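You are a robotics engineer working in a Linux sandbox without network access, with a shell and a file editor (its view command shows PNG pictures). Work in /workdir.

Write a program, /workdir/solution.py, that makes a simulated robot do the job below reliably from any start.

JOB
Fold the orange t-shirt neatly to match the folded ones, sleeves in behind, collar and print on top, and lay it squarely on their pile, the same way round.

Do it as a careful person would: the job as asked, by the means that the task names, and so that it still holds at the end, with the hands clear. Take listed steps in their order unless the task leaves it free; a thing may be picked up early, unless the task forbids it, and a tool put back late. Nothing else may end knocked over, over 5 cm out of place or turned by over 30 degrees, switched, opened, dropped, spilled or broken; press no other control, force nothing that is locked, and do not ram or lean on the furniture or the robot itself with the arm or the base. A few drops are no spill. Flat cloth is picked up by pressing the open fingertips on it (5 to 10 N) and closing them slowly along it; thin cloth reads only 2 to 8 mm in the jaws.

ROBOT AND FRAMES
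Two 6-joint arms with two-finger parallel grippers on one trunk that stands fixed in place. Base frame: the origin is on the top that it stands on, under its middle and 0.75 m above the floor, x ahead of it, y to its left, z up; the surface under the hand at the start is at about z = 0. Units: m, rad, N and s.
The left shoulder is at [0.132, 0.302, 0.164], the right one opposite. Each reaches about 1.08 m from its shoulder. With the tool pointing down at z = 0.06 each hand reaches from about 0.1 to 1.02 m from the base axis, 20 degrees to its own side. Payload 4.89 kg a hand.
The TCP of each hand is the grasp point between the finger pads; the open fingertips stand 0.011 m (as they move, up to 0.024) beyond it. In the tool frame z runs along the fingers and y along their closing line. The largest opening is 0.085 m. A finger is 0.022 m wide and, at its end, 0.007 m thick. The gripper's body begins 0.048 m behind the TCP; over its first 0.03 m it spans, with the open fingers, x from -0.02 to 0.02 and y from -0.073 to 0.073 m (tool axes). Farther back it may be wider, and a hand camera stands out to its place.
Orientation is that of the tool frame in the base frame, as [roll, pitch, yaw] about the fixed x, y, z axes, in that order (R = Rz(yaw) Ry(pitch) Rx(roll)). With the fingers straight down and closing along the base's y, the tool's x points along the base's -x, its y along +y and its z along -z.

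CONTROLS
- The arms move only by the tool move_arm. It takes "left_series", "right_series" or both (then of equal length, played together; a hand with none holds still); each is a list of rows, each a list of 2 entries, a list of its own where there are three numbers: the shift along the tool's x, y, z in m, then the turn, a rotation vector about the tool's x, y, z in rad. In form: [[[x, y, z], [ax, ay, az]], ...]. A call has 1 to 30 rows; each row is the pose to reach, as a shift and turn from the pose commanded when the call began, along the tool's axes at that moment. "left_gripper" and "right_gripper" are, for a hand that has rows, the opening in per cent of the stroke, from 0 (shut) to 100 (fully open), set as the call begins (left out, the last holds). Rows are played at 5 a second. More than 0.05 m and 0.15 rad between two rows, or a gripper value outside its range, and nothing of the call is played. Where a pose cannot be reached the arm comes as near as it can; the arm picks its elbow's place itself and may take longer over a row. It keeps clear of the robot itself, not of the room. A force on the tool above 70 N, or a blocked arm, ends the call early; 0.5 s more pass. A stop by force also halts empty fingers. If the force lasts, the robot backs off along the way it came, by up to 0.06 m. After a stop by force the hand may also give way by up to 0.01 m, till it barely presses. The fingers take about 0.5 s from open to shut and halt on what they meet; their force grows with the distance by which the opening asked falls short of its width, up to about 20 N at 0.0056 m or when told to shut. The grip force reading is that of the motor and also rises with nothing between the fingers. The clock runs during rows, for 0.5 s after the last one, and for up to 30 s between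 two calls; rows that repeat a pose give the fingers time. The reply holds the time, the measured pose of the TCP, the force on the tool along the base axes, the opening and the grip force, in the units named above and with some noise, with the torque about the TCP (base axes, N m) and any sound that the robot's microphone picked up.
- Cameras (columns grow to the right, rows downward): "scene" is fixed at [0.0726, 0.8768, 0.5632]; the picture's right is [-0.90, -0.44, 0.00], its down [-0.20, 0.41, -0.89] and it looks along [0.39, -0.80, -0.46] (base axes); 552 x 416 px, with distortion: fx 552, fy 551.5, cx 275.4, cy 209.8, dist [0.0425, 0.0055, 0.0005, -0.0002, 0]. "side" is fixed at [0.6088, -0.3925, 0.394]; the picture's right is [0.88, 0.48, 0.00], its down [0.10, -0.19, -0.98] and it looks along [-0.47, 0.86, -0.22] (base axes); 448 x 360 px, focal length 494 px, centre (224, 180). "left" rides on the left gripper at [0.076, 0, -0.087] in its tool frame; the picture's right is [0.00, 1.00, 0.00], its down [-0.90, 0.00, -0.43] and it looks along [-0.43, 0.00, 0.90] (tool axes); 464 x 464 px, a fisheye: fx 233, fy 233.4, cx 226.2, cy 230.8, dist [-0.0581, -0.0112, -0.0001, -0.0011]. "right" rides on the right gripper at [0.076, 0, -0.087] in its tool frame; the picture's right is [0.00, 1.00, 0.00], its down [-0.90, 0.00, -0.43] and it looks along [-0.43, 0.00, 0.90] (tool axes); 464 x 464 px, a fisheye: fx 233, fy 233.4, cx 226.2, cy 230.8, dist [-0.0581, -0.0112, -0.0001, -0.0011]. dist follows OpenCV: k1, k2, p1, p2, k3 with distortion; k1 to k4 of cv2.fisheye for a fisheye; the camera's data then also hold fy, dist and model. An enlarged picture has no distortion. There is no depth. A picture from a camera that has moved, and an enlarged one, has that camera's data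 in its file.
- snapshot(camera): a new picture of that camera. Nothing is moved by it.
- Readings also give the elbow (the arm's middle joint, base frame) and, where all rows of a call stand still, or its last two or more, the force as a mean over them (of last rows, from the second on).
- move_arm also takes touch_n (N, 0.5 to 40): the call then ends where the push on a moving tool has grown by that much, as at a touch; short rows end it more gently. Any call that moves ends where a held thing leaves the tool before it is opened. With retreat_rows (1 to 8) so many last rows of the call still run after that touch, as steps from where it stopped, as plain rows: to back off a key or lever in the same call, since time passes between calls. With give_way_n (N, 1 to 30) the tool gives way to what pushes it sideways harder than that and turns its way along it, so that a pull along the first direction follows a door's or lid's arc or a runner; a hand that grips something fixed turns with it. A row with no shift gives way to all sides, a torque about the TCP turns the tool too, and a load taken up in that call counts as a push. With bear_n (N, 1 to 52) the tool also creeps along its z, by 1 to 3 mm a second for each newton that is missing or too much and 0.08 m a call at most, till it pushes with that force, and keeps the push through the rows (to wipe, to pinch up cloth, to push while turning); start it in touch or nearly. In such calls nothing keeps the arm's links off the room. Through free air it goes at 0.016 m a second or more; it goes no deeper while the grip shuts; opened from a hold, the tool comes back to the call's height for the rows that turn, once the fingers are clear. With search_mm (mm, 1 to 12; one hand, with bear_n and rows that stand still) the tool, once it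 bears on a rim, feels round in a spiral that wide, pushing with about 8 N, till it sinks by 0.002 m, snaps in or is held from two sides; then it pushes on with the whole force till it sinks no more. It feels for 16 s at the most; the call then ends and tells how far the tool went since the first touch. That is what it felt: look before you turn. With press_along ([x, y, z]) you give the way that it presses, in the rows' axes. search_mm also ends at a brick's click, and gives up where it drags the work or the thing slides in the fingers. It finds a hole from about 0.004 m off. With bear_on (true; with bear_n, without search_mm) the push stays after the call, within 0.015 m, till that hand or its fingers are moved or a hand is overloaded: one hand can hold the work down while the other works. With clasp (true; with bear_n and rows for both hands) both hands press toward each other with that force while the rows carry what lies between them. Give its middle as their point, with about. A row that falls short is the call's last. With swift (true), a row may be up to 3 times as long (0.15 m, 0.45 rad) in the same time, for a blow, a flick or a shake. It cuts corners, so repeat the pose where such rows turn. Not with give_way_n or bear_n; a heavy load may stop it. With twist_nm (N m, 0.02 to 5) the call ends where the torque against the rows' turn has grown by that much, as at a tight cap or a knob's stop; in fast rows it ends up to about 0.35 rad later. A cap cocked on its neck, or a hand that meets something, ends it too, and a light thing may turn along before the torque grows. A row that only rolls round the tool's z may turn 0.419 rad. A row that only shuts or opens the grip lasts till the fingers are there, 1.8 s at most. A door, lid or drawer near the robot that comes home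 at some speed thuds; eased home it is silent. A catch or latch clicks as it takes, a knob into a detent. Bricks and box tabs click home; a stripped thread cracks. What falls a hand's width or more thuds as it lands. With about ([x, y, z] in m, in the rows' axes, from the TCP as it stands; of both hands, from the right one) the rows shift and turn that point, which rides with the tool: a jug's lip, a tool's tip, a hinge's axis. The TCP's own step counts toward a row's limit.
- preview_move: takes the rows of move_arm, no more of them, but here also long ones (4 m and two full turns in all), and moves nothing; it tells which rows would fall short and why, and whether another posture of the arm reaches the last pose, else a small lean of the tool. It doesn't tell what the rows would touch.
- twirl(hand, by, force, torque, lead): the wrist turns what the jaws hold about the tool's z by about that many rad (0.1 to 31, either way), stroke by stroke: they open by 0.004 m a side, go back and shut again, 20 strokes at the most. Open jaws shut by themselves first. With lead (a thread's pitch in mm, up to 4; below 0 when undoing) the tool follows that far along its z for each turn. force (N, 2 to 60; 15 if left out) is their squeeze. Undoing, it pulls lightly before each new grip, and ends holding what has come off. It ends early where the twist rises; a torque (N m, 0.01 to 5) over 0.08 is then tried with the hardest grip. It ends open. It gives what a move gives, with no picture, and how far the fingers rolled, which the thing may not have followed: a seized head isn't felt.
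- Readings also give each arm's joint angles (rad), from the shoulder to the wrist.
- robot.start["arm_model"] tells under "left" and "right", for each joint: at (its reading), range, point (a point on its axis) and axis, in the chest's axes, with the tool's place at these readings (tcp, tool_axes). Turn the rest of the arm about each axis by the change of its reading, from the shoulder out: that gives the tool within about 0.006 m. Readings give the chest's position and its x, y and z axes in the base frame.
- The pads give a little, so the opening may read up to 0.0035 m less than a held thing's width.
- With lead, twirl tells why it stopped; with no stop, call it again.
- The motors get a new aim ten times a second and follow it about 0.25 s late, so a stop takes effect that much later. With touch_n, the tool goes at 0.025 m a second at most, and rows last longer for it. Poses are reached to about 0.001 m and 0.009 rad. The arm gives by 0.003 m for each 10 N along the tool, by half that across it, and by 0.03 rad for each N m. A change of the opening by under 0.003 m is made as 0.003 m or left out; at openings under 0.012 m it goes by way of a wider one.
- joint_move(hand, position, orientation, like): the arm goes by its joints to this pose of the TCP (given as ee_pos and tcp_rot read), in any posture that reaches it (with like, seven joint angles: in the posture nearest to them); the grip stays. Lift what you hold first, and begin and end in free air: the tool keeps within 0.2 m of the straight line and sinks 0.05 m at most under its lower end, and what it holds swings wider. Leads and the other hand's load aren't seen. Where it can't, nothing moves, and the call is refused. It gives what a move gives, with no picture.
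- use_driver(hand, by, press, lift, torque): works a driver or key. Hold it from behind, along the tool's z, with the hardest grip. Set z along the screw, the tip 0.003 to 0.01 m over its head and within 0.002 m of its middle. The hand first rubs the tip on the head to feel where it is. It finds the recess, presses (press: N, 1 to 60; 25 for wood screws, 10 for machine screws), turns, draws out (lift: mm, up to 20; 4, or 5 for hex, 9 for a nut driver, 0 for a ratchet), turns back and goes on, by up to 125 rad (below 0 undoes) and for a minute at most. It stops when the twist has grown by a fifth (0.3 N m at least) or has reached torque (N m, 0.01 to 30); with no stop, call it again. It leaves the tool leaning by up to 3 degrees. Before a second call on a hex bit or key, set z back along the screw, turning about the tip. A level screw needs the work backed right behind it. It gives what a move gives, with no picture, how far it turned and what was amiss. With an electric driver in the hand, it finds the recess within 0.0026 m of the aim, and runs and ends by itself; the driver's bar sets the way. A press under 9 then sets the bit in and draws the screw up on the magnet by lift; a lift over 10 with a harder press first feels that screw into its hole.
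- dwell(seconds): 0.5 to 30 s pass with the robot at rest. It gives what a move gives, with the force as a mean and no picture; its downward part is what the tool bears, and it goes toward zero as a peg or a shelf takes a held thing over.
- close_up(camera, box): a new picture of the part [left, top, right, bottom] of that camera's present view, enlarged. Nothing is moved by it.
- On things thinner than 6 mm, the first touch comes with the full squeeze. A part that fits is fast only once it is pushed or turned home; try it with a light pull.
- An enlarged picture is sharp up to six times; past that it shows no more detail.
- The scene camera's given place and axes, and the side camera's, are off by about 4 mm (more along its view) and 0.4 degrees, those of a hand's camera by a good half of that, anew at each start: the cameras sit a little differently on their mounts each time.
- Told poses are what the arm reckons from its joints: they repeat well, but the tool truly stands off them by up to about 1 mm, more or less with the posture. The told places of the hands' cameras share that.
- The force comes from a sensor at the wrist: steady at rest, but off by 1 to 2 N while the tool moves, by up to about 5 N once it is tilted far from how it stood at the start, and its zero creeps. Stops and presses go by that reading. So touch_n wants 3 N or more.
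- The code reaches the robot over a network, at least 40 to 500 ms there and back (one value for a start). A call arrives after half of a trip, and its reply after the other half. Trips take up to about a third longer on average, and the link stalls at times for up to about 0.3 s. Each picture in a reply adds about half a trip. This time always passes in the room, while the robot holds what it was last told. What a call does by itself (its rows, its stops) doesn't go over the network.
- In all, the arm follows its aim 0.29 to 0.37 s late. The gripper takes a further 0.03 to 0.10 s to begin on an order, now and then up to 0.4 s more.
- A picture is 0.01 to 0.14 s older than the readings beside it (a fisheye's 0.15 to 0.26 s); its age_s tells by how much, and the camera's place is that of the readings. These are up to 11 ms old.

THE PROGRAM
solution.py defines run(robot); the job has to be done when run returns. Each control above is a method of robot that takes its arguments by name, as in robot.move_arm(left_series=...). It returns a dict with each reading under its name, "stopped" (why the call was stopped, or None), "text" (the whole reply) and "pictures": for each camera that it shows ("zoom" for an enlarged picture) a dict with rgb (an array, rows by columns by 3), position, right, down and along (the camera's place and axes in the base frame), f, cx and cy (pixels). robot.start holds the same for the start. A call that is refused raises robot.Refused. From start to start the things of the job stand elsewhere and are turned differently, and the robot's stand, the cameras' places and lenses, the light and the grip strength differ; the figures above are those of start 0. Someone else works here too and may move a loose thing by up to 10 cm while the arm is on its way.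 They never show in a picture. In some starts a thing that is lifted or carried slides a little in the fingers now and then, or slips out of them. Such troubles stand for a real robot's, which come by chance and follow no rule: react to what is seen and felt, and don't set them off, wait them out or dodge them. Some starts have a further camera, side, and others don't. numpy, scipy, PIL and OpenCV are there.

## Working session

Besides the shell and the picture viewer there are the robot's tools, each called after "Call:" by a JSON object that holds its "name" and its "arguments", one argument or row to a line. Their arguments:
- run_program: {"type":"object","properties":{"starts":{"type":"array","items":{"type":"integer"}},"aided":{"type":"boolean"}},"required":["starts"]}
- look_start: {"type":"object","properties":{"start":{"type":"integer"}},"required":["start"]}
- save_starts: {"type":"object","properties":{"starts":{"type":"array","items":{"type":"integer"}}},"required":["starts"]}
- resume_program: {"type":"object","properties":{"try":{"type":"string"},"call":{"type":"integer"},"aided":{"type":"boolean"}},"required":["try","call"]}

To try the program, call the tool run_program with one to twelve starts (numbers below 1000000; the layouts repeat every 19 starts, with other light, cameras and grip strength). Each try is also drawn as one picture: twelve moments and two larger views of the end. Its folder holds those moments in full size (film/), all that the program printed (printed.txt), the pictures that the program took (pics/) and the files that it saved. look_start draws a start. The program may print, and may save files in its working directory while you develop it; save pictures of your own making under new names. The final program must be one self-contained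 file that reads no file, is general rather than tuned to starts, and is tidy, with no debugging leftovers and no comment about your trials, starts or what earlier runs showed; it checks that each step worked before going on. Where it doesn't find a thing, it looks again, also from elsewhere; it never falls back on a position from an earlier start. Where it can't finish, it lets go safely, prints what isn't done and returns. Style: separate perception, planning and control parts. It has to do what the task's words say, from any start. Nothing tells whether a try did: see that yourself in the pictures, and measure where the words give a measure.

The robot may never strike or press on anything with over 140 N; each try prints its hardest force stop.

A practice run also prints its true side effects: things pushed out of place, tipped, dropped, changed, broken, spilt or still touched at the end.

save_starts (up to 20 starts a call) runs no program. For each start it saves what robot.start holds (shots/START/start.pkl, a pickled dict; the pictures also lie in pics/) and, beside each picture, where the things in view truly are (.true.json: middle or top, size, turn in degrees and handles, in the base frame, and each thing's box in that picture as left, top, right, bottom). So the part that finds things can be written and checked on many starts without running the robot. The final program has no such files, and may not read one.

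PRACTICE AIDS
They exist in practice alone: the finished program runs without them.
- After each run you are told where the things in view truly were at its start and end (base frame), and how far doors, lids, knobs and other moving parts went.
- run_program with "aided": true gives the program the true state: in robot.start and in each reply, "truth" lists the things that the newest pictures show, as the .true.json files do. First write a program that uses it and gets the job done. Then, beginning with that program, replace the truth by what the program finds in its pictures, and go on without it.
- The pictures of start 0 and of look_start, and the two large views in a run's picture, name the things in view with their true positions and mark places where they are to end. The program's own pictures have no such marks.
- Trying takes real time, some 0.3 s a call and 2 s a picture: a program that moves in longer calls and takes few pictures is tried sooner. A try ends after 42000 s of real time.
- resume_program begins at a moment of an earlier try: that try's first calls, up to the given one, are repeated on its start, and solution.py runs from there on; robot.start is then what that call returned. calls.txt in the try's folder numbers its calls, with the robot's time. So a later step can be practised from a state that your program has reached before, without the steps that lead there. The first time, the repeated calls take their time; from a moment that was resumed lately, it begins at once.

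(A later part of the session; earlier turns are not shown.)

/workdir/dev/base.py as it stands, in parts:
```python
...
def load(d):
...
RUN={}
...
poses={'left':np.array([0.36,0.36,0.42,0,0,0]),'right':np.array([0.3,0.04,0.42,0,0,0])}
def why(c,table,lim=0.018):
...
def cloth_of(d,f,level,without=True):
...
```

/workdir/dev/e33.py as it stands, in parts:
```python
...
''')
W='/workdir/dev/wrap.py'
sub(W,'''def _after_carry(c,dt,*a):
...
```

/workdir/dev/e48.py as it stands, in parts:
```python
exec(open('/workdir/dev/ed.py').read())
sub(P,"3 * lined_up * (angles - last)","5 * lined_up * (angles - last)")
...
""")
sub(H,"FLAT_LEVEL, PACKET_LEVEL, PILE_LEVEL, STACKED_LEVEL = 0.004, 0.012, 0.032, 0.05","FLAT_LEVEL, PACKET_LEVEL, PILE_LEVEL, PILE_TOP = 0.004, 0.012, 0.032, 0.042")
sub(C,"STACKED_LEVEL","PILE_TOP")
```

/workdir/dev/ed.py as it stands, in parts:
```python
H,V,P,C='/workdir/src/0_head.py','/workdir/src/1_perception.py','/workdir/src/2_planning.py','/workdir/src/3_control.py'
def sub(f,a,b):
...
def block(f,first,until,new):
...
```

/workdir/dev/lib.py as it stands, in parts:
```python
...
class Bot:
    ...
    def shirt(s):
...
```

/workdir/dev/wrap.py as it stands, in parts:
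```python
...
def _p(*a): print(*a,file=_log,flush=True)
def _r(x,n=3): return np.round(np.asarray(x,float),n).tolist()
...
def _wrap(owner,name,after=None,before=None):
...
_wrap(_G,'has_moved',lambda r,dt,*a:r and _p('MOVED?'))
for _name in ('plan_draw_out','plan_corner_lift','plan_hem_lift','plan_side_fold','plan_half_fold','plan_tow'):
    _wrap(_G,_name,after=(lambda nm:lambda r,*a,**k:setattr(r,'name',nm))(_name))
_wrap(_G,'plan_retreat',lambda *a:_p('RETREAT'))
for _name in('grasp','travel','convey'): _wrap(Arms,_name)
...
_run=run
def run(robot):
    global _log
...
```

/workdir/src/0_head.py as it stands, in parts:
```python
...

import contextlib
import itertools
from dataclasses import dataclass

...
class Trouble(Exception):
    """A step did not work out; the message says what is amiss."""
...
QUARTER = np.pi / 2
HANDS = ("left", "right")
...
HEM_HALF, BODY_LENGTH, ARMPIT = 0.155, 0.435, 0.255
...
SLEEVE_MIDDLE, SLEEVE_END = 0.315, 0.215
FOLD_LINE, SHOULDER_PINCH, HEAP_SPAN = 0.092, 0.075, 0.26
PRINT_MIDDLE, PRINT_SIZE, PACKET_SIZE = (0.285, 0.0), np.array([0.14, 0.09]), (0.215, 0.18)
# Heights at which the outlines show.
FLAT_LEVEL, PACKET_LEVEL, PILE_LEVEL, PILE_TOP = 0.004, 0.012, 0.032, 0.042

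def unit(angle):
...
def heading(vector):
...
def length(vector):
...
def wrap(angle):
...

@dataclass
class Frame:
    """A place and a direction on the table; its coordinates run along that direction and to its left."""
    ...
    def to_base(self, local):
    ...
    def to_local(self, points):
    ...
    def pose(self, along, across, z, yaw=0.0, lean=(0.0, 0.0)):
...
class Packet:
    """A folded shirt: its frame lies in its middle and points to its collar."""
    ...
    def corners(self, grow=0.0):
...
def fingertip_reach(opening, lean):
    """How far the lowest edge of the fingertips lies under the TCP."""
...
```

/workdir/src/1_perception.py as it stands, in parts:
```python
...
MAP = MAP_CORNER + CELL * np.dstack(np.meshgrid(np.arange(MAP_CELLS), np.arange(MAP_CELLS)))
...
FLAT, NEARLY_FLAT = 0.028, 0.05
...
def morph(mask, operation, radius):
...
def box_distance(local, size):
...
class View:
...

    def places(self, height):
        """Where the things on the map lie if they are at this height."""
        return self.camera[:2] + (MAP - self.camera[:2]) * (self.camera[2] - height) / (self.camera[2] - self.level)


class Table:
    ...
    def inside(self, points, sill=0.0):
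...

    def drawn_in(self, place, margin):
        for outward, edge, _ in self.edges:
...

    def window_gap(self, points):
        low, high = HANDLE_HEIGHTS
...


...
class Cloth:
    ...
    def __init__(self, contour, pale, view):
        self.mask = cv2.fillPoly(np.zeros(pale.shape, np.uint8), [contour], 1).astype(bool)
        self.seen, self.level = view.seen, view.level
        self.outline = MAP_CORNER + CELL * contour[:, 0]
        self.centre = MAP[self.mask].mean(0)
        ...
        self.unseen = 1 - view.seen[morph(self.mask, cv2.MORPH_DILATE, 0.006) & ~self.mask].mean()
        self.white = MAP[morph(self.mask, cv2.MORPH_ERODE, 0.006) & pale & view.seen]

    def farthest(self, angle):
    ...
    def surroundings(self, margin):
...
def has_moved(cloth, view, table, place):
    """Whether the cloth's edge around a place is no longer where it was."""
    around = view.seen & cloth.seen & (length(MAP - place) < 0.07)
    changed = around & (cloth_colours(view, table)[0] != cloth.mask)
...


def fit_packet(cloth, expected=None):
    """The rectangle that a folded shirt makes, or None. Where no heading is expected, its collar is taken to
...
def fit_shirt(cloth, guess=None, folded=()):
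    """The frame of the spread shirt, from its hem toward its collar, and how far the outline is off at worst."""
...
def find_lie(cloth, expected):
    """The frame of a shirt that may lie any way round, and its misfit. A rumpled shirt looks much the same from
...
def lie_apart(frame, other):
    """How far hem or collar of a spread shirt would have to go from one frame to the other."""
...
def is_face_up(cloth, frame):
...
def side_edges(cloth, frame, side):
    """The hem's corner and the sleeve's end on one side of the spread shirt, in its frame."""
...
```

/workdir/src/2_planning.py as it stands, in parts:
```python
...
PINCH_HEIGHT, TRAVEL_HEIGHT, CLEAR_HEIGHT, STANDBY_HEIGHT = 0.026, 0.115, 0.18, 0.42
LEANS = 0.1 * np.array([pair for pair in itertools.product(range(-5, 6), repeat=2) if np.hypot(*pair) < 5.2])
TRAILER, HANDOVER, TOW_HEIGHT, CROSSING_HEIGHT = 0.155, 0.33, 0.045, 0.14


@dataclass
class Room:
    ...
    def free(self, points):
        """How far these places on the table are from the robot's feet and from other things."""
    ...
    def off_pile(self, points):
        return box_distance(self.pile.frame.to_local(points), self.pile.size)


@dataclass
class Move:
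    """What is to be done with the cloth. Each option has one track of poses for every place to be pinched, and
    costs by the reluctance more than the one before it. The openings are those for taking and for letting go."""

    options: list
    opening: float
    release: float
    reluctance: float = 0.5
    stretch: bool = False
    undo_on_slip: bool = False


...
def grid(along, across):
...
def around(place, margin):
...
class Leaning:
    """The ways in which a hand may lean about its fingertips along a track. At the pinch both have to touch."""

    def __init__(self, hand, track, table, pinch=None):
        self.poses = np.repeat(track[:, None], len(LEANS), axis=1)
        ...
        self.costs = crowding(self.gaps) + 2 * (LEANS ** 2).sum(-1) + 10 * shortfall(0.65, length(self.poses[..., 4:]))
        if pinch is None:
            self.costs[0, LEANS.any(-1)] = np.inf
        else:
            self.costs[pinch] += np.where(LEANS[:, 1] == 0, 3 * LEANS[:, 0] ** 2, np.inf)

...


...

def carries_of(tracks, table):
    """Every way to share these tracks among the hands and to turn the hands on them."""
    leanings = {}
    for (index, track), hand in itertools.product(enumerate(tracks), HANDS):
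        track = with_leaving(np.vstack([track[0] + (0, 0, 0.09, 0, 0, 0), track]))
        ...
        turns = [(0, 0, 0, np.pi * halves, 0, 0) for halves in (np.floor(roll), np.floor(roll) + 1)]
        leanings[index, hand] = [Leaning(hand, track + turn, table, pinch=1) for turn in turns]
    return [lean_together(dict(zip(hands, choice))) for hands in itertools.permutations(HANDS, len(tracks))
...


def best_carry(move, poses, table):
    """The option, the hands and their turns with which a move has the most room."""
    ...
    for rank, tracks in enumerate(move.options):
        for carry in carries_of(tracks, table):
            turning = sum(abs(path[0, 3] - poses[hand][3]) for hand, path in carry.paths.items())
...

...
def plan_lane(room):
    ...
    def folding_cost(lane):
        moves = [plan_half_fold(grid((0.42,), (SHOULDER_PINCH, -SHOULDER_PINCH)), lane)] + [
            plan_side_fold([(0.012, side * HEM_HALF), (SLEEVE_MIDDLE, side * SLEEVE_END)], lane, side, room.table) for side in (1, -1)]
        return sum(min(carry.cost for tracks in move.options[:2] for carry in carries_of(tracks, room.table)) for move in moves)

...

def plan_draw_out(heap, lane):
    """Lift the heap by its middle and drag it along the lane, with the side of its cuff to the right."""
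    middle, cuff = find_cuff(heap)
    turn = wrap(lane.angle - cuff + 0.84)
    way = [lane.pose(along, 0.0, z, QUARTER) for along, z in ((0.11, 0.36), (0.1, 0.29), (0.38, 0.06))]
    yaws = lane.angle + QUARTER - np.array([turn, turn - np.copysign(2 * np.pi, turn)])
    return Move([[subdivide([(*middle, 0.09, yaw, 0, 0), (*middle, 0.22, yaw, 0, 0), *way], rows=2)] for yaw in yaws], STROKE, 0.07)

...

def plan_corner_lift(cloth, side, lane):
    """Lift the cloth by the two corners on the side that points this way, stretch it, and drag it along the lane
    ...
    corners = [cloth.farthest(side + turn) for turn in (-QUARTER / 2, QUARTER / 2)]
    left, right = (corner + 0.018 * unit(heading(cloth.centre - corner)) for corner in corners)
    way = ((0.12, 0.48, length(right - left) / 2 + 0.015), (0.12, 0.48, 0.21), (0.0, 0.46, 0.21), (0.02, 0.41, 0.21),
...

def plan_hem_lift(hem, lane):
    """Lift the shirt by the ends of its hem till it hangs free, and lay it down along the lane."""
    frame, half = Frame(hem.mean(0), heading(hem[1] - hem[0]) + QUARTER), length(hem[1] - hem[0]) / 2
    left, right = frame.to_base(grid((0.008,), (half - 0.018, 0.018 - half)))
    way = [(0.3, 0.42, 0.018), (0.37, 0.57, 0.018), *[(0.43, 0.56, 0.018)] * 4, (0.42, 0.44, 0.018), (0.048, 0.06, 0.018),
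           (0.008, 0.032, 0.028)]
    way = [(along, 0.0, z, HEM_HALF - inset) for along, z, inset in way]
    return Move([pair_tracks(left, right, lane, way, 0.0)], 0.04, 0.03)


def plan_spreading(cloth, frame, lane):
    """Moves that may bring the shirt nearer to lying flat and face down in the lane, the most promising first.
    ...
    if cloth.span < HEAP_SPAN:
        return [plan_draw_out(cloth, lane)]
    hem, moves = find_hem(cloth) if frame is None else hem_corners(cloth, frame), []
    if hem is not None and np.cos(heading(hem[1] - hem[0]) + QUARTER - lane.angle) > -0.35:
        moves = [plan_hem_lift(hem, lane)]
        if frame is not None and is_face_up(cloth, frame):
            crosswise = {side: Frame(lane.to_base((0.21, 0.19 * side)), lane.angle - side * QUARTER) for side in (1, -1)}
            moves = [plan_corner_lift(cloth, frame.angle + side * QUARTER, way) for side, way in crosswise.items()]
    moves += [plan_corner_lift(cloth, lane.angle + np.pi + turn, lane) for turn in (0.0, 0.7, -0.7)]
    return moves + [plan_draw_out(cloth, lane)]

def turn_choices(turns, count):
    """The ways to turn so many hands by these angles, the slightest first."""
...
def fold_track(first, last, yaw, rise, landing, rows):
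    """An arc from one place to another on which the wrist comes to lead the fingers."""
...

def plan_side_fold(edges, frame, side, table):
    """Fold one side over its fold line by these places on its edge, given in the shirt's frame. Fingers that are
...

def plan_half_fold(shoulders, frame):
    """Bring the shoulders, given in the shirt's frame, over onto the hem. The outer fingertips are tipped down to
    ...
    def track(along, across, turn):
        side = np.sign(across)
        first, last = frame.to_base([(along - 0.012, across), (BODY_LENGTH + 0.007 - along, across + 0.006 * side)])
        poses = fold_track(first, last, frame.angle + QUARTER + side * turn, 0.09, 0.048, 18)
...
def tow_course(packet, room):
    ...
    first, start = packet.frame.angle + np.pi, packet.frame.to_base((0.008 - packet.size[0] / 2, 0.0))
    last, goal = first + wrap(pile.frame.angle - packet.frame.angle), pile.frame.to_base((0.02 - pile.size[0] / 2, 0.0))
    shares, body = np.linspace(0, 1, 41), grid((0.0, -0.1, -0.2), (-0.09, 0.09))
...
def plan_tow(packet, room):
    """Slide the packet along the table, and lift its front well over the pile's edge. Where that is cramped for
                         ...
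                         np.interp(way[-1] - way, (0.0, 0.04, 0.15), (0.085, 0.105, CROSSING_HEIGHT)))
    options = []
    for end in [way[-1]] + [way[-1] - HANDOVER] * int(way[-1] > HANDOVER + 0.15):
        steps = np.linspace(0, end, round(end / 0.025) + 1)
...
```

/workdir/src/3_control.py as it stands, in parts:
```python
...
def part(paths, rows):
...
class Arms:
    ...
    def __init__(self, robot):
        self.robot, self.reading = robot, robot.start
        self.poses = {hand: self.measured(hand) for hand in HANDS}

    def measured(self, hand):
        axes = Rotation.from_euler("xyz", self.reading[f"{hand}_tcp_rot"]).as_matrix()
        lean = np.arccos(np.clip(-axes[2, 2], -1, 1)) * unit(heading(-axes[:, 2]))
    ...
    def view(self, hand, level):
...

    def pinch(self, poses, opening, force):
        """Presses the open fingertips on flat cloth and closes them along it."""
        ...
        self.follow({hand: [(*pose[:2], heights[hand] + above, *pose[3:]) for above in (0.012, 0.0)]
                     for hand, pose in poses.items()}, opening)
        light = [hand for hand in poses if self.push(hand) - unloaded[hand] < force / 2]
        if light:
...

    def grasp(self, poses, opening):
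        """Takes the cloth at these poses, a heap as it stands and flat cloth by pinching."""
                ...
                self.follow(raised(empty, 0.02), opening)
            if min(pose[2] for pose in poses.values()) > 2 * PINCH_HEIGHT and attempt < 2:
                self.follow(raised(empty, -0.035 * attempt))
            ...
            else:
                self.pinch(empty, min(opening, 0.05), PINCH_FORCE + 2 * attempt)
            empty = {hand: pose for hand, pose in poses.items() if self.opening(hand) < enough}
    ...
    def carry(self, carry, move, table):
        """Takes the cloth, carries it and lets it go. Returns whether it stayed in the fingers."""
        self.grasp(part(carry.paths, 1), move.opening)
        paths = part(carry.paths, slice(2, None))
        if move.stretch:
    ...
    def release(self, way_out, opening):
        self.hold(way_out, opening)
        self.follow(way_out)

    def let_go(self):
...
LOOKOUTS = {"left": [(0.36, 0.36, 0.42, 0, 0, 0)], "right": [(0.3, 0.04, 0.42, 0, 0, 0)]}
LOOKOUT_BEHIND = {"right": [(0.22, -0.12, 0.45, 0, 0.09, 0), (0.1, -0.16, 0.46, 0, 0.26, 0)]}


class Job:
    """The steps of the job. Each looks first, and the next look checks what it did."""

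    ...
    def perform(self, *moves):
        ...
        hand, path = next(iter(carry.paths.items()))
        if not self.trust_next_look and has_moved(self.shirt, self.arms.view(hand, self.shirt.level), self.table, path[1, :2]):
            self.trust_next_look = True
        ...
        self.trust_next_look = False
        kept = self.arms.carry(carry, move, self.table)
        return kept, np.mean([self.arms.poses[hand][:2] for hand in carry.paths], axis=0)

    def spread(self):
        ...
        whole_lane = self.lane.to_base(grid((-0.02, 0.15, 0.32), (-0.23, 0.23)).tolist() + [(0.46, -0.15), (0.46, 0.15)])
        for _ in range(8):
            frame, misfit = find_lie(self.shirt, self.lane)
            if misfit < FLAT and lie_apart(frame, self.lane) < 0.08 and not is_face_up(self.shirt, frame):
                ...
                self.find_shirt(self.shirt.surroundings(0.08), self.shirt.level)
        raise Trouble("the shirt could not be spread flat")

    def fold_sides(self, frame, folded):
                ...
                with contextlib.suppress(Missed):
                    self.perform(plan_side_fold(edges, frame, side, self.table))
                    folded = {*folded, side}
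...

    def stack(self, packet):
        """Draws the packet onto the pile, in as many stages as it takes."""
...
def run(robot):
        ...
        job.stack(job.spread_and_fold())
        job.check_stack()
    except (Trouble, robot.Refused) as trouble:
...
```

```bash
cd /workdir; export OMP_NUM_THREADS=1 OPENBLAS_NUM_THREADS=1; cat > dev/e54.py <<'E'
exec(open('/workdir/dev/ed.py').read())
# head
sub(H,"FLAT_LEVEL, PACKET_LEVEL, PILE_LEVEL, PILE_TOP = 0.004, 0.012, 0.032, 0.042","FLAT_LEVEL, PACKET_LEVEL, PILE_LEVEL, STACKED_LEVEL = 0.004, 0.012, 0.032, 0.05")
sub(H,"np.array([0.14, 0.09]), (0.215, 0.18)\n","np.array([0.14, 0.09]), (0.215, 0.18)\nCOLLAR_TIPS, PILE_TOP = 0.012, 0.042\n")
# perception
sub(V,'''    def places(self, height):
        """Where the things on the map lie if they are at this height."""
        return self.camera[:2] + (MAP - self.camera[:2])''','''    def places(self, height, points=MAP):
        """Where the things at these points of the map lie if they are at this height."""
        return self.camera[:2] + (points - self.camera[:2])''')
block(V,"    def drawn_in(","    def window_gap","")
sub(V,"        self.seen, self.level = view.seen, view.level\n","        self.view = view\n")
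sub(V,"""        self.white = MAP[morph(self.mask, cv2.MORPH_ERODE, 0.006) & pale & view.seen]
""","""        inner = morph(self.mask, cv2.MORPH_ERODE, 0.008)
        self.inner, self.white = MAP[inner], MAP[inner & pale & view.seen]
""")
sub(V,"view.seen & cloth.seen &","view.seen & cloth.view.seen &")
open(V,'w').write(open('/workdir/src/1_perception.py').read()) if 0 else None
s=open(V).read().rstrip('\n')+'''


def by_its_collar(stack, packet):
    """The packet, shifted lengthwise to where its collar shows. The rest of it doesn't stand out from the pile."""
    end = packet.frame.to_local(stack.outline)[:, 0].max() - COLLAR_TIPS
    return Packet(Frame(packet.frame.to_base((end - packet.size[0] / 2, 0.0)), packet.frame.angle), packet.size)


def worst_overhang(stack, pile):
    """How far cloth hangs over the pile at most, where, and which of its sides, counted from the collar."""
    sides = unit(QUARTER * np.arange(4))
    edges = np.abs(sides) @ pile.size / 2 + (COLLAR_TIPS, 0, 0, 0)
    beyond = np.min([pile.frame.to_local(stack.view.places(height, stack.outline)) @ sides.T - edges
                     for height in (0.0, STACKED_LEVEL)], axis=0)
    point, side = np.unravel_index(np.argmax(beyond), beyond.shape)
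    return beyond[point, side], stack.outline[point], side


'''
open(V,'w').write(s)
# planning
sub(P,'''        return box_distance(self.pile.frame.to_local(points), self.pile.size)
''','''        return box_distance(self.pile.frame.to_local(points), self.pile.size)

    def pinchable(self, place, others, berth=0.0):
        """This place, or else the nearest of the others at which the fingers keep off the sill and the pile, and
        the given berth from everything else."""
        places = np.vstack([place, others])
        barred = (self.table.inside(places) < 0.016) | (self.off_pile(places) < 0.05) | (self.free(places) < berth)
        return places[np.argmin(length(places - place) + barred)]
''')
sub(P,'''@dataclass
class Move:''','''class Grip(enum.Enum):
    PINCH = "flat cloth on the table"
    FEEL = "flat cloth at an unknown height"
    CLUTCH = "cloth that stands in a heap"
    STROKE = "cloth that is only touched"


@dataclass
class Move:''')
sub(H,"import contextlib\n","import contextlib\nimport enum\n")
sub(P,"    reluctance: float = 0.5\n","    grip: Grip = Grip.PINCH\n    reluctance: float = 0.5\n")
sub(P,"def carries_of(tracks, table):","def carries_of(tracks, table, grip=Grip.PINCH):")
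sub(P,"""    leanings = {}
    for (index""","""    leanings, touching = {}, slice(1, -2) if grip is Grip.STROKE else 1
    for (index""")
sub(P,"table, pinch=1) for turn in turns]","table, touching) for turn in turns]")
sub(P,'''about its fingertips along a track. At the pinch both have to touch."""

    def __init__(self, hand, track, table, pinch=None):''','''about its fingertips along a track. Where they touch, both have to."""

    def __init__(self, hand, track, table, touching=None):''')
sub(P,"if pinch is None:","if touching is None:")
sub(P,"self.costs[pinch] +=","self.costs[touching] +=")
sub(P,"for carry in carries_of(tracks, table):","for carry in carries_of(tracks, table, move.grip):")
sub(P,'''        moves = [plan_half_fold(grid((0.42,), (SHOULDER_PINCH, -SHOULDER_PINCH)), lane)] + [
            plan_side_fold([(0.012, side * HEM_HALF), (SLEEVE_MIDDLE, side * SLEEVE_END)], lane, side, room.table) for side in (1, -1)]
''','''        cloth = lane.to_base(grid((0.012, SLEEVE_MIDDLE), np.linspace(-0.2, 0.2, 81)))
        moves = [plan_half_fold(grid((0.42,), (SHOULDER_PINCH, -SHOULDER_PINCH)), lane)] + [
            plan_side_fold([(0.012, side * HEM_HALF), (SLEEVE_MIDDLE, side * SLEEVE_END)], cloth, lane, side, room) for side in (1, -1)]
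''')
sub(P,"def plan_draw_out(heap, lane):","def plan_draw_out(heap, lane, room):")
sub(P,"    turn = wrap(lane.angle - cuff + 0.84)\n","    middle, turn = room.pinchable(middle, heap.inner), wrap(lane.angle - cuff + 0.84)\n")
sub(P,"for yaw in yaws], STROKE, 0.07)","for yaw in yaws], STROKE, 0.07, Grip.CLUTCH)")
sub(P,"def plan_corner_lift(cloth, side, lane):","def plan_corner_lift(cloth, side, lane, room):")
sub(P,"(corner + 0.018 * unit(heading(cloth.centre - corner)) for corner in corners)","(room.pinchable(corner + 0.018 * unit(heading(cloth.centre - corner)), cloth.inner) for corner in corners)")
sub(P,"def plan_hem_lift(hem, lane):","def plan_hem_lift(cloth, hem, lane, room):")
sub(P,"left, right = frame.to_base(grid((0.008,), (half - 0.018, 0.018 - half)))","left, right = (room.pinchable(frame.to_base((0.008, side * (half - 0.018))), cloth.inner) for side in (1, -1))")
sub(P,"""    way = [(along, 0.0, z, HEM_HALF - inset) for along, z, inset in way]
""","""    way = [(along, 0.0, z, min(HEM_HALF, half + 0.04) - inset) for along, z, inset in way]
""")
sub(P,"def plan_spreading(cloth, frame, lane):","def plan_spreading(cloth, frame, lane, room):")
sub(P,"return [plan_draw_out(cloth, lane)]","return [plan_draw_out(cloth, lane, room)]")
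sub(P,"[plan_hem_lift(hem, lane)]","[plan_hem_lift(cloth, hem, lane, room)]")
sub(P,"side * QUARTER, way) for","side * QUARTER, way, room) for")
sub(P,"np.pi + turn, lane) for","np.pi + turn, lane, room) for")
sub(P,"moves + [plan_draw_out(cloth, lane)]","moves + [plan_draw_out(cloth, lane, room)]")
block(P,"def plan_side_fold(","def plan_half_fold",'''def plan_side_fold(edges, cloth, frame, side, room, berth=0.0):
    """Fold one side over its fold line by these places on its edge, given in the shirt's frame, or by other points
    of the cloth. Fingers that are turned to close across the flap gather it up, so they take it less far."""
    def track(first, turn):
        along, across = frame.to_local(first)
        flap = max(side * across - FOLD_LINE, 0.01)
        last = frame.to_base((along, side * (FOLD_LINE - flap + min(0.05 * np.sin(turn) ** 2, flap))))
        return fold_track(first, last, frame.angle + turn, 0.8 * max(flap, 0.02), 0.036, 10)

    pinches = [room.pinchable(frame.to_base(np.subtract(edge, (0.0, 0.011 * side))), cloth, berth) for edge in edges]
    choices = turn_choices((0.0, -0.4, 0.4, QUARTER), len(edges))
    return Move([[track(pinch, turn) for pinch, turn in zip(pinches, turns)] for turns in choices], 0.035, 0.03)


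''')
sub(P,"BODY_LENGTH + 0.007 - along","BODY_LENGTH + 0.002 - along")
sub(P,"pile.frame.to_base((0.02 - pile.size[0] / 2, 0.0))","pile.frame.to_base((0.025 - pile.size[0] / 2, 0.0))")
block(P,"    options = []\n    for end in [way[-1]]",None,'''    at_pile, options = room.off_pile(places[0]) < 0.045, []
    for end in [way[-1]] + [way[-1] - HANDOVER] * int(way[-1] > HANDOVER + 0.15):
        steps = np.linspace(0, end, round(end / 0.025) + 2)
        x, y, z, yaw = (np.interp(steps, way, values) for values in (*places.T, heights, angles + QUARTER))
        z = np.minimum(z if end == way[-1] else TOW_HEIGHT, PINCH_HEIGHT + at_pile * PILE_TOP + 1.5 * steps)
        options.append([np.stack([x, y, z, yaw, 0 * z, 0 * z], axis=-1)])
    return Move(options, 0.05, 0.05, Grip.FEEL if at_pile else Grip.PINCH, reluctance=3.5)


def towed(packet, tow, place):
    """Where the packet should lie after the towing hand has let go of it at this place."""
    course = tow.options[0][0]
    angle = course[np.argmin(length(course[:, :2] - place)), 3] + QUARTER
    return Packet(Frame(place + (packet.size[0] / 2 - 0.02) * unit(angle), angle), packet.size)


def plan_patting(pile):
    """Press the packet flat on the pile with the open fingertips, from its fold toward its collar."""
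    z = PILE_TOP + 0.012 + fingertip_reach(STROKING_OPENING, 0.0)
    pats = np.array([[pile.frame.pose(along, 0.0, z + above) for above in (0.045, 0.02, 0.0, 0.0, 0.0, 0.05)]
                     for along in (-0.07, -0.02, 0.02, 0.06)])
    return Move([[np.vstack(pats[:count])] for count in (4, 3, 2)], STROKING_OPENING, STROKING_OPENING, Grip.STROKE, 3.0)


def plan_tuck(place, side, pile):
    """Push cloth that hangs over this side of the pile back onto it, with the open fingers side by side."""
    frame, z = Frame(pile.frame.origin, pile.frame.angle + side * QUARTER), PILE_TOP + 0.004 + fingertip_reach(STROKING_OPENING, 0.0)
    (out, across), (edge, half) = frame.to_local(place), np.roll(pile.size / 2, side)
    inmost = edge - 0.012 + 1.5 * COLLAR_TIPS * (side == 0)
    options = [[np.array([frame.pose(along, np.clip(across, inset - half, half - inset), z)
                          for along in (*np.linspace(out + 0.03, inmost, 6), inmost, inmost + 0.015)])]
               for inset in (0.04, 0.06, 0.08)]
    return Move(options, STROKING_OPENING, STROKING_OPENING, Grip.STROKE, 3.0)


''')
sub(P,"0.155, 0.33, 0.045, 0.14\n","0.155, 0.33, 0.045, 0.14\nSTROKING_OPENING = 0.06\n")
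# control
sub(C,"def pinch(self, poses, opening, force):","def pinch(self, poses, opening, force, by_feel):")
sub(C,"""                     for hand, pose in poses.items()}, opening)
        light""","""                     for hand, pose in poses.items()}, opening, **({"touch_n": force - 2} if by_feel else {}))
        light""")
sub(C,"def grasp(self, poses, opening):","def grasp(self, poses, opening, grip):")
sub(C,"if min(pose[2] for pose in poses.values()) > 2 * PINCH_HEIGHT and attempt < 2:","if grip is Grip.CLUTCH and attempt < 2:")
sub(C,"PINCH_FORCE + 2 * attempt)","PINCH_FORCE + 2 * attempt, grip is Grip.FEEL)")
sub(C,"""        self.grasp(part(carry.paths, 1), move.opening)
""","""        if move.grip is Grip.STROKE:
            return self.follow(part(carry.paths, slice(1, None))) is None
        self.grasp(part(carry.paths, 1), move.opening, move.grip)
""")
sub(C,"self.arms.view(hand, self.shirt.level)","self.arms.view(hand, self.shirt.view.level)")
sub(C,"""        kept = self.arms.carry(carry, move, self.table)
        return kept, np.mean([self.arms.poses[hand][:2] for hand in carry.paths], axis=0)
""","""        return self.arms.carry(carry, move, self.table), self.arms.let_go_at
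""")
sub(C,"""        self.poses = {hand: self.measured(hand) for hand in HANDS}

    def measured""","""        self.poses = {hand: self.measured(hand) for hand in HANDS}
        self.let_go_at = None

    def measured""")
sub(C,"""        self.hold(way_out, opening)
        self.follow(way_out)
""","""        self.let_go_at = np.mean([self.poses[hand][:2] for hand in way_out], axis=0)
        self.hold(way_out, opening)
        self.follow(way_out)
""")
block(C,"        for _ in range(8):\n            frame, misfit = find_lie","        raise Trouble(\"the shirt could not be spread",'''        face_up, misses = False, 0
        for _ in range(8):
            frame, misfit = find_lie(self.shirt, self.lane)
            just_turned, face_up = face_up, misfit < NEARLY_FLAT and is_face_up(self.shirt, frame)
            if misfit < FLAT and lie_apart(frame, self.lane) < 0.08 and not (face_up or just_turned):
                return frame
            moves = plan_spreading(self.shirt, frame if misfit < NEARLY_FLAT else None, self.lane, self.room)
            try:
                kept, place = self.perform(*moves[max(misses - 1, 0) % len(moves):])
                self.find_shirt(whole_lane if kept else around(place, 0.22))
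                misses = 0
            except Missed:
                self.find_shirt(self.shirt.surroundings(0.08), self.shirt.view.level)
                misses += 1
''')
sub(C,"self.perform(plan_side_fold(edges, frame, side, self.table))","self.perform(*(plan_side_fold(edges, self.shirt.inner, frame, side, self.room, berth) for berth in BERTHS))")
sub(C,'''0.26, 0)]}

''','''0.26, 0)]}
BERTHS = (0.0, 0.07, 0.1)
NEAT, SQUARE_ENOUGH, TUCKABLE = 0.017, 0.028, 0.055

''')
block(C,"    def stack(self, packet):","def run(robot)",'''    def find_stack(self, packet):
        """Looks at the pile together with the packet that lies on it."""
        self.shirt = self.find(np.vstack([self.room.pile.corners(0.04), packet.corners(0.04)]), STACKED_LEVEL)
        return self.shirt

    def stack(self, packet):
        """Draws the packet onto the pile, in as many stages as it takes."""
        self.find_pile()
        for _ in range(5):
            tow = plan_tow(packet, self.room)
            with contextlib.suppress(Missed):
                packet = towed(packet, tow, self.perform(tow)[1])
            if self.room.off_pile(packet.frame.origin) > 0.09:
                packet = fit_packet(self.find_shirt(packet.corners(0.07), PACKET_LEVEL), packet.frame.angle)
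            else:
                packet = by_its_collar(self.find_stack(packet), packet)
            if packet is None:
                raise Trouble("the folded shirt came apart on its way to the pile")
            if length(packet.frame.origin - self.room.pile.frame.origin) < 0.035:
                return
        raise Trouble("the folded shirt could not be brought onto the pile")

    def square_up(self):
        """Pats the packet flat and tucks in what hangs over the pile, as far as there is room for that."""
        pile = self.room.pile
        stroke = plan_patting(pile)
        for _ in range(4):
            with contextlib.suppress(Trouble):
                self.perform(stroke)
            overhang, place, side = worst_overhang(self.find_stack(pile), pile)
            if not NEAT < overhang < TUCKABLE:
                break
            stroke = plan_tuck(place, side, pile)
        if overhang > SQUARE_ENOUGH:
            raise Trouble("the shirt does not lie squarely on the pile")


''')
sub(C,"job.check_stack()","job.square_up()")
s=open('/workdir/dev/wrap.py').read()
s=s.replace("'plan_half_fold','plan_tow'):","'plan_half_fold','plan_tow','plan_patting','plan_tuck'):").replace("_wrap(_G,'plan_retreat'","_wrap(_G,'worst_overhang',lambda r,dt,c,pile:_p('OVER %.3f side %d at'%(r[0],r[2]),_r(pile.frame.to_local(r[1]))))\n_wrap(_G,'by_its_collar',lambda r,dt,*a:_p('ONPILE',_r(_job[0].room.pile.frame.to_local(r.frame.origin))))\n_wrap(_G,'plan_retreat'")
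open('/workdir/dev/wrap.py','w').write(s)
E
python dev/e54.py && ./build.sh dev; cat > dev/t55.py <<'E'
exec(open('/workdir/dev/base.py').read())
for d,v,side in (('024_start292',6,-1),('024_start297',5,-1)):
    F={f['v']:f for f in _top.founds('/workdir/runs/'+d)}; c,view,room,lane=cloth_of(d,F[v],FLAT_LEVEL); fr,_=fit_shirt(cloth_of(d,F[5],FLAT_LEVEL)[0],lane)
    for b in (0,0.06,0.07,0.08,0.1,0.12):
        m=plan_side_fold(side_edges(c,fr,side),c.inner,fr,side,room,b); t=time.time(); k=best_carry(m,poses,room.table); p=m.options[0][1][0,:2]
        print(d,b,fr.to_local(p),'free %.3f pile %.3f cost %.1f gap %.3f cpu %.1f'%(room.free(p[None])[0],room.off_pile(p),k.cost,k.gap,time.time()-t),why(k,room.table))
for i in range(19):
    room,lane=load(RUN[i]); k=best_carry(plan_patting(room.pile),poses,room.table); s='L%d pat %s n%d %.1f'%(i,list(k.paths)[0][0],len(list(k.paths.values())[0])//6,k.cost)
    for side,loc in ((1,(0.06,0.115)),(1,(-0.06,0.115)),(3,(0.06,-0.115)),(3,(-0.06,-0.115)),(0,(0.14,0.03)),(2,(-0.13,0.0))):
        k=best_carry(plan_tuck(room.pile.frame.to_base(loc),side,room.pile),poses,room.table); s+=' | %d %4.1f'%(side,k.cost)
    print(s)
E
python dev/t55.py
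```

```text
1564 solution.py
024_start292 0 [ 0.339 -0.191] free 0.003 pile 0.256 cost inf gap -0.008 cpu 4.0 ['r post -0.008 k0/14 b45']
024_start292 0.06 [ 0.321 -0.137] free 0.060 pile 0.311 cost 1.0 gap 0.019 cpu 0.5 []
024_start292 0.07 [ 0.317 -0.128] free 0.070 pile 0.322 cost 0.8 gap 0.019 cpu 0.3 []
024_start292 0.08 [ 0.323 -0.115] free 0.080 pile 0.329 cost 0.4 gap 0.020 cpu 0.2 []
024_start292 0.1 [ 0.314 -0.097] free 0.100 pile 0.350 cost 0.1 gap 0.037 cpu 0.2 []
024_start292 0.12 [ 0.305 -0.079] free 0.120 pile 0.370 cost 0.2 gap 0.025 cpu 0.3 []
024_start297 0 [ 0.344 -0.197] free 0.182 pile 0.050 cost 0.1 gap 0.068 cpu 0.3 []
024_start297 0.06 [ 0.344 -0.197] free 0.182 pile 0.050 cost 0.1 gap 0.068 cpu 0.3 []
024_start297 0.07 [ 0.344 -0.197] free 0.182 pile 0.050 cost 0.1 gap 0.068 cpu 0.2 []
024_start297 0.08 [ 0.344 -0.197] free 0.182 pile 0.050 cost 0.1 gap 0.068 cpu 0.3 []
024_start297 0.1 [ 0.344 -0.197] free 0.182 pile 0.050 cost 0.1 gap 0.068 cpu 0.3 []
024_start297 0.12 [ 0.344 -0.197] free 0.182 pile 0.050 cost 0.1 gap 0.068 cpu 0.3 []
L0 pat l n4 0.0 | 1  0.0 | 1  0.6 | 3  0.5 | 3  0.2 | 0  0.0 | 2  0.6
L1 pat r n4 3.1 | 1  5.7 | 1  0.7 | 3  0.0 | 3  0.0 | 0  2.2 | 2  0.1
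L2 pat r n4 9.3 | 1  6.9 | 1  0.3 | 3  0.0 | 3  0.0 | 0 18.7 | 2  0.3
L3 pat r n4 11.9 | 1  inf | 1  0.1 | 3  0.0 | 3  0.1 | 0  0.7 | 2  0.3
L4 pat l n2 10.3 | 1  inf | 1  0.0 | 3  0.0 | 3  0.2 | 0  0.7 | 2  0.1
L5 pat l n4 0.1 | 1  0.0 | 1  5.3 | 3  0.2 | 3  0.0 | 0  0.0 | 2  0.0
L6 pat l n2 11.0 | 1  inf | 1  0.1 | 3  0.0 | 3  0.0 | 0  2.2 | 2  0.2
L7 pat r n4 2.9 | 1  1.3 | 1  0.1 | 3  0.0 | 3  0.0 | 0  3.5 | 2  0.0
L8 pat r n4 1.2 | 1  inf | 1  3.3 | 3  0.0 | 3  0.0 | 0  0.1 | 2  2.8
L9 pat r n4 4.7 | 1  inf | 1  0.9 | 3  0.0 | 3  0.0 | 0  6.8 | 2  1.2
L10 pat r n4 2.5 | 1  inf | 1  1.1 | 3  0.0 | 3  0.0 | 0  0.4 | 2  1.8
L11 pat r n4 4.4 | 1 13.9 | 1  1.2 | 3  0.0 | 3  0.0 | 0  0.0 | 2  0.6
L12 pat l n4 0.2 | 1  0.0 | 1  6.4 | 3  0.0 | 3  0.0 | 0  0.0 | 2  inf
L13 pat l n4 0.0 | 1  0.0 | 1  1.6 | 3  0.2 | 3  0.1 | 0  0.0 | 2  0.3
L14 pat r n4 10.6 | 1 12.6 | 1  0.3 | 3  0.0 | 3  0.0 | 0  6.7 | 2  0.3
L15 pat r n4 4.5 | 1  inf | 1  5.5 | 3  0.0 | 3  0.3 | 0  0.2 | 2  1.4
L16 pat l n4 0.0 | 1  0.2 | 1  1.6 | 3  0.0 | 3  0.1 | 0  0.0 | 2  0.0
L17 pat r n4 3.3 | 1  4.8 | 1  0.5 | 3  0.0 | 3  0.0 | 0  2.3 | 2  0.0
L18 pat r n4 4.9 | 1  inf | 1  0.6 | 3  0.0 | 3  0.0 | 0  5.2 | 2  1.4
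```

```bash
cd /workdir; ls; ls dev tools; wc -l src/*; cat build.sh; cat src/0_head.py
```

```text
build.sh
dev
pics
runs
shots
solution.py
src
src_022
src_023
src_024
start0
tools
viz
dev:
__pycache__
arm.py
b24.py
base.py
cal.py
cal2.py
e11.py
e14.py
e30.py
e31.py
e33.py
e36.py
e37.py
e39.py
e47.py
e48.py
e54.py
ed.py
flats.pkl
lib.py
mock.py
mockall.sh
rooms.pkl
survey.py
t1.py
t10.py
t11.py
t12.py
t13.py
t14.py
t15.py
t16.py
t17.py
t18.py
t2.py
t20.py
t21.py
t22.py
t23.py
t24.py
t25.py
t26.py
t27.py
t28.py
t29.py
t3.py
t30.py
t31.py
t32.py
t34.py
t35.py
t38.py
t39.py
t4.py
t40.py
t41.py
t42.py
t43.py
t44.py
t45.py
t46.py
t49.py
t5.py
t52.py
t53.py
t55.py
t6.py
t7.py
t8.py
t9.py
tows.pkl
v1.py
v2.py
v3.py
v4.py
wrap.py
x50.py
x51.py
x_dump.py

tools:
__pycache__
big.py
cam.py
frames.py
hem.py
last
lg.sh
montage.py
pick.py
score.py
seq.py
sheet.py
top.py
xs.py
  203 src/0_head.py
  350 src/1_perception.py
  531 src/2_planning.py
  385 src/3_control.py
 1469 total
#!/bin/bash
# usage: build.sh [dev [extra file]]
cd /workdir; cat src/[0-9]_*.py > solution.py
[ "$1" = dev ] && cat dev/wrap.py $2 >> solution.py
python -c "import ast;ast.parse(open('solution.py').read())"; wc -l solution.py
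"""Fold the orange t-shirt like the folded ones and lay it on their pile.

The shirt is drawn out of its heap, spread face down in a free lane of the table, folded in from both sides
and then in half, and drawn by its fold onto the pile. Every step starts from a new picture.

A hand's pose is (x, y, z, yaw, lean x, lean y). At yaw 0 the fingers close along y and the camera rides on
the -x side. The lean is how far the wrist is tipped away from above the fingertips, in rad.
"""

import contextlib
import enum
import itertools
from dataclasses import dataclass

import cv2
import numpy as np
from scipy import ndimage, optimize
from scipy.spatial.transform import Rotation


class Trouble(Exception):
    """A step did not work out; the message says what is amiss."""


class Missed(Trouble):
    """The cloth was not there to be taken where it had been seen, and nothing was done with it."""


# ======================================================================================================
# Geometry of the robot and the shirt
# ======================================================================================================

UP = np.array([0.0, 0.0, 1.0])
FINGERS_DOWN = np.diag([-1.0, 1.0, -1.0])
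QUARTER = np.pi / 2

HANDS = ("left", "right")
OTHER = {"left": "right", "right": "left"}
SIDE = {"left": 1.0, "right": -1.0}
SHOULDER = {hand: np.array([0.06, 0.42 * SIDE[hand], 0.164]) for hand in HANDS}
UPPER_ARM, FOREARM, WRIST_OFFSET, WRIST_LINK, TOOL_LENGTH = 0.425, 0.392, 0.134, 0.1, 0.242
STROKE, CLOSED_TIPS = 0.085, 0.024
CAMERA_PLACE = np.array([0.076, 0.0, -0.087])
CAMERA_AXIS = np.array([-0.43, 0.0, 0.903])

# The balls that stand for each link, from the arm's foot to its wrist: their number and their radius, and
# the berth that the robot keeps between them and its other parts.
LINK_BALLS = (3, 4, 9, 4, 9, 4, 3, 4)
LINK_RADII = np.repeat((0.072, 0.06, 0.052, 0.06, 0.042, 0.042, 0.042, 0.042), LINK_BALLS)
LINK_BERTHS = np.repeat((0.02, 0.024, 0.02, 0.008, 0.02, 0.03, 0.006, 0.003), (3, 4, 13, 6, 1, 2, 4, 7))
# Balls for the gripper and its camera: x, y, z in the tool frame, how y follows the opening, and radius.
GRIPPER = np.array(
    [[0.0, side * y, z, side * follow, radius] for side in (-1, 1) for y, z, follow, radius in
     ((0.004, 0.006, 0.5, 0.014), (0.006, -0.014, 0.5, 0.016), (0.016, -0.04, 0.43, 0.019),
      (0.036, -0.066, 0.17, 0.022), (0.015, -0.08, 0.0, 0.03))]
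    + [[0.04, 0.0, -0.11, 0.0, 0.022], [0.078, 0.0, -0.097, 0.0, 0.026]])
BALL_RADII = np.append(LINK_RADII, GRIPPER[:, 4])
BERTH_RADII = np.append(LINK_RADII + LINK_BERTHS, GRIPPER[:, 4])
NEAR_BALLS, ARM_BALLS, WRIST_BALLS = slice(0, 16), slice(7, None), slice(29, None)

# The post between the arms, its foot and its bracket, as capsules: two ends and a radius.
POST = (((-0.007, 0.0, 0.1), (-0.217, 0.0, 1.0), 0.018),
        ((0.0, 0.0, 0.0), (0.0, 0.0, 0.025), 0.052),
        ((0.052, 0.0, 0.095), (-0.03, 0.0, 0.095), 0.028),
        ((-0.06, 0.0, 0.1), (-0.068, 0.0, 0.1), 0.034))

# The window stands this far beyond the table's edge, and its handle within these heights.
WINDOW_SETBACK, HANDLE_SETBACK, HANDLE_HEIGHTS = 0.125, 0.072, (0.29, 0.46)

# Half of the flat shirt's outline without the sleeves: along from the hem, and across from the middle.
HEM_HALF, BODY_LENGTH, ARMPIT = 0.155, 0.435, 0.255
BODY_SIDE = ((0.0, HEM_HALF), (ARMPIT, 0.16))
SHOULDER_LINE = ((0.435, 0.055), (0.403, 0.125))
SLEEVE_MIDDLE, SLEEVE_END = 0.315, 0.215
FOLD_LINE, SHOULDER_PINCH, HEAP_SPAN = 0.092, 0.075, 0.26
PRINT_MIDDLE, PRINT_SIZE, PACKET_SIZE = (0.285, 0.0), np.array([0.14, 0.09]), (0.215, 0.18)
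COLLAR_TIPS, PILE_TOP = 0.012, 0.042
# Heights at which the outlines show.
FLAT_LEVEL, PACKET_LEVEL, PILE_LEVEL, STACKED_LEVEL = 0.004, 0.012, 0.032, 0.05


def unit(angle):
    return np.stack([np.cos(angle), np.sin(angle)], axis=-1)


def heading(vector):
    return np.arctan2(vector[..., 1], vector[..., 0])


def length(vector):
    return np.linalg.norm(vector, axis=-1)


def wrap(angle):
    return (angle + np.pi) % (2 * np.pi) - np.pi


def turned(points, angle):
    points = np.asarray(points, float)
    return points[..., :1] * unit(angle) + points[..., 1:] * unit(angle + QUARTER)


def shortfall(value, wanted):
    return np.maximum(wanted - value, 0.0)


@dataclass
class Frame:
    """A place and a direction on the table; its coordinates run along that direction and to its left."""

    origin: np.ndarray
    angle: float

    def to_base(self, local):
        return self.origin + turned(local, self.angle)

    def to_local(self, points):
        return turned(points - self.origin, -self.angle)

    def pose(self, along, across, z, yaw=0.0, lean=(0.0, 0.0)):
        return np.array([*self.to_base((along, across)), z, self.angle + yaw, *turned(lean, self.angle)])


@dataclass
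class Packet:
    """A folded shirt: its frame lies in its middle and points to its collar."""

    frame: Frame
    size: np.ndarray

    def corners(self, grow=0.0):
        return self.frame.to_base(np.array([(1, 1), (-1, 1), (-1, -1), (1, -1)]) * (self.size / 2 + grow))


def tool_axes(poses):
    """Rotation matrices of the tool for poses of any leading shape."""
    flat = poses.reshape(-1, 6)
    zero = np.zeros(len(flat))
    lean = Rotation.from_rotvec(np.stack([-flat[:, 5], flat[:, 4], zero], axis=-1))
    yaw = Rotation.from_rotvec(np.stack([zero, zero, flat[:, 3]], axis=-1))
    return ((lean * yaw).as_matrix() @ FINGERS_DOWN).reshape(poses.shape[:-1] + (3, 3))


def fingertip_reach(opening, lean):
    """How far the lowest edge of the fingertips lies under the TCP."""
    beyond = np.sqrt(0.057 ** 2 - (opening / 2 - 0.005) ** 2) - 0.033
    return beyond * np.cos(lean) + 0.011 * np.sin(lean)


def swing_to(hand, places):
    """The direction from a shoulder to these places. An arm gets behind itself by way of the robot's middle."""
    middle = -SIDE[hand] * QUARTER / 2
    return middle + wrap(heading(places[..., :2] - SHOULDER[hand][:2]) - middle)


def arm_balls(hand, poses, opening=0.045):
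    """Centres of the balls that stand for an arm at these poses, and how far it is from its joints' limits."""
    side, shoulder = SIDE[hand], SHOULDER[hand]
    tcp, axes = poses[..., :3], tool_axes(poses)
    fingers = axes[..., 2]
    wrist = tcp - TOOL_LENGTH * fingers
    span = length((wrist - shoulder)[..., :2])
    swing = swing_to(hand, wrist) + side * np.arcsin(WRIST_OFFSET / np.maximum(span, WRIST_OFFSET))
    out = np.stack([np.cos(swing), np.sin(swing), 0 * swing], axis=-1)
    inward = side * np.cross(out, UP)

    def raised(angle):
        return np.cos(angle)[..., None] * out + np.sin(angle)[..., None] * UP

    knuckle = wrist - WRIST_LINK * raised(np.arctan2((fingers * out).sum(-1), -fingers[..., 2]))
    ahead, above = ((knuckle - shoulder) * out).sum(-1), knuckle[..., 2] - shoulder[2]
    reach = np.hypot(ahead, above)
    bend = np.clip((UPPER_ARM ** 2 + reach ** 2 - FOREARM ** 2) / (2 * UPPER_ARM * reach), -1, 1)
    elbow = shoulder + UPPER_ARM * raised(np.arctan2(above, ahead) + np.arccos(bend))
    forearm_end, shoulder = knuckle - WRIST_OFFSET * inward, shoulder + 0 * out
    ends = ((shoulder - 0.13 * UP, shoulder + 0.01 * UP), (shoulder, shoulder + 0.15 * inward),
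            (shoulder + 0.138 * inward, elbow + 0.138 * inward), (elbow + 0.15 * inward, elbow),
            (elbow + 0.007 * inward, forearm_end + 0.007 * inward), (forearm_end - 0.01 * inward, knuckle),
            (1.15 * knuckle - 0.15 * wrist, wrist), (wrist - 0.015 * fingers, tcp - 0.11 * fingers))
    links = [np.linspace(first, last, count, axis=-2) for (first, last), count in zip(ends, LINK_BALLS)]
    gripper = GRIPPER[:, :3] + opening * np.outer(GRIPPER[:, 3], (0, 1, 0))
    gripper = tcp[..., None, :] + gripper @ np.swapaxes(axes, -1, -2)
    roll = np.abs(swing - poses[..., 3])
    slack = np.min([0.83 - reach, reach - 0.11, span - 0.13, 0.15 * (3.05 - roll)], axis=0)
    return np.concatenate(links + [gripper], axis=-2), slack


def post_gap(points):
    gaps = []
    for first, last, radius in POST:
        axis, offset = np.subtract(last, first), points - first
        along = np.clip(offset @ axis / (axis @ axis), 0, 1)
        gaps.append(length(offset - along[..., None] * axis) - radius)
    return np.min(gaps, axis=0)


def ball_gap(centres, radii, other_centres, other_radii):
    """The least gap between two sets of balls."""
    a, b = centres.astype(np.float32), other_centres.astype(np.float32)
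    squares = (a * a).sum(-1)[..., None] + (b * b).sum(-1)[..., None, :] - 2 * a @ np.swapaxes(b, -1, -2)
    return (np.sqrt(np.maximum(squares, 0)) - (radii[:, None] + other_radii).astype(np.float32)).min(axis=(-1, -2))
```

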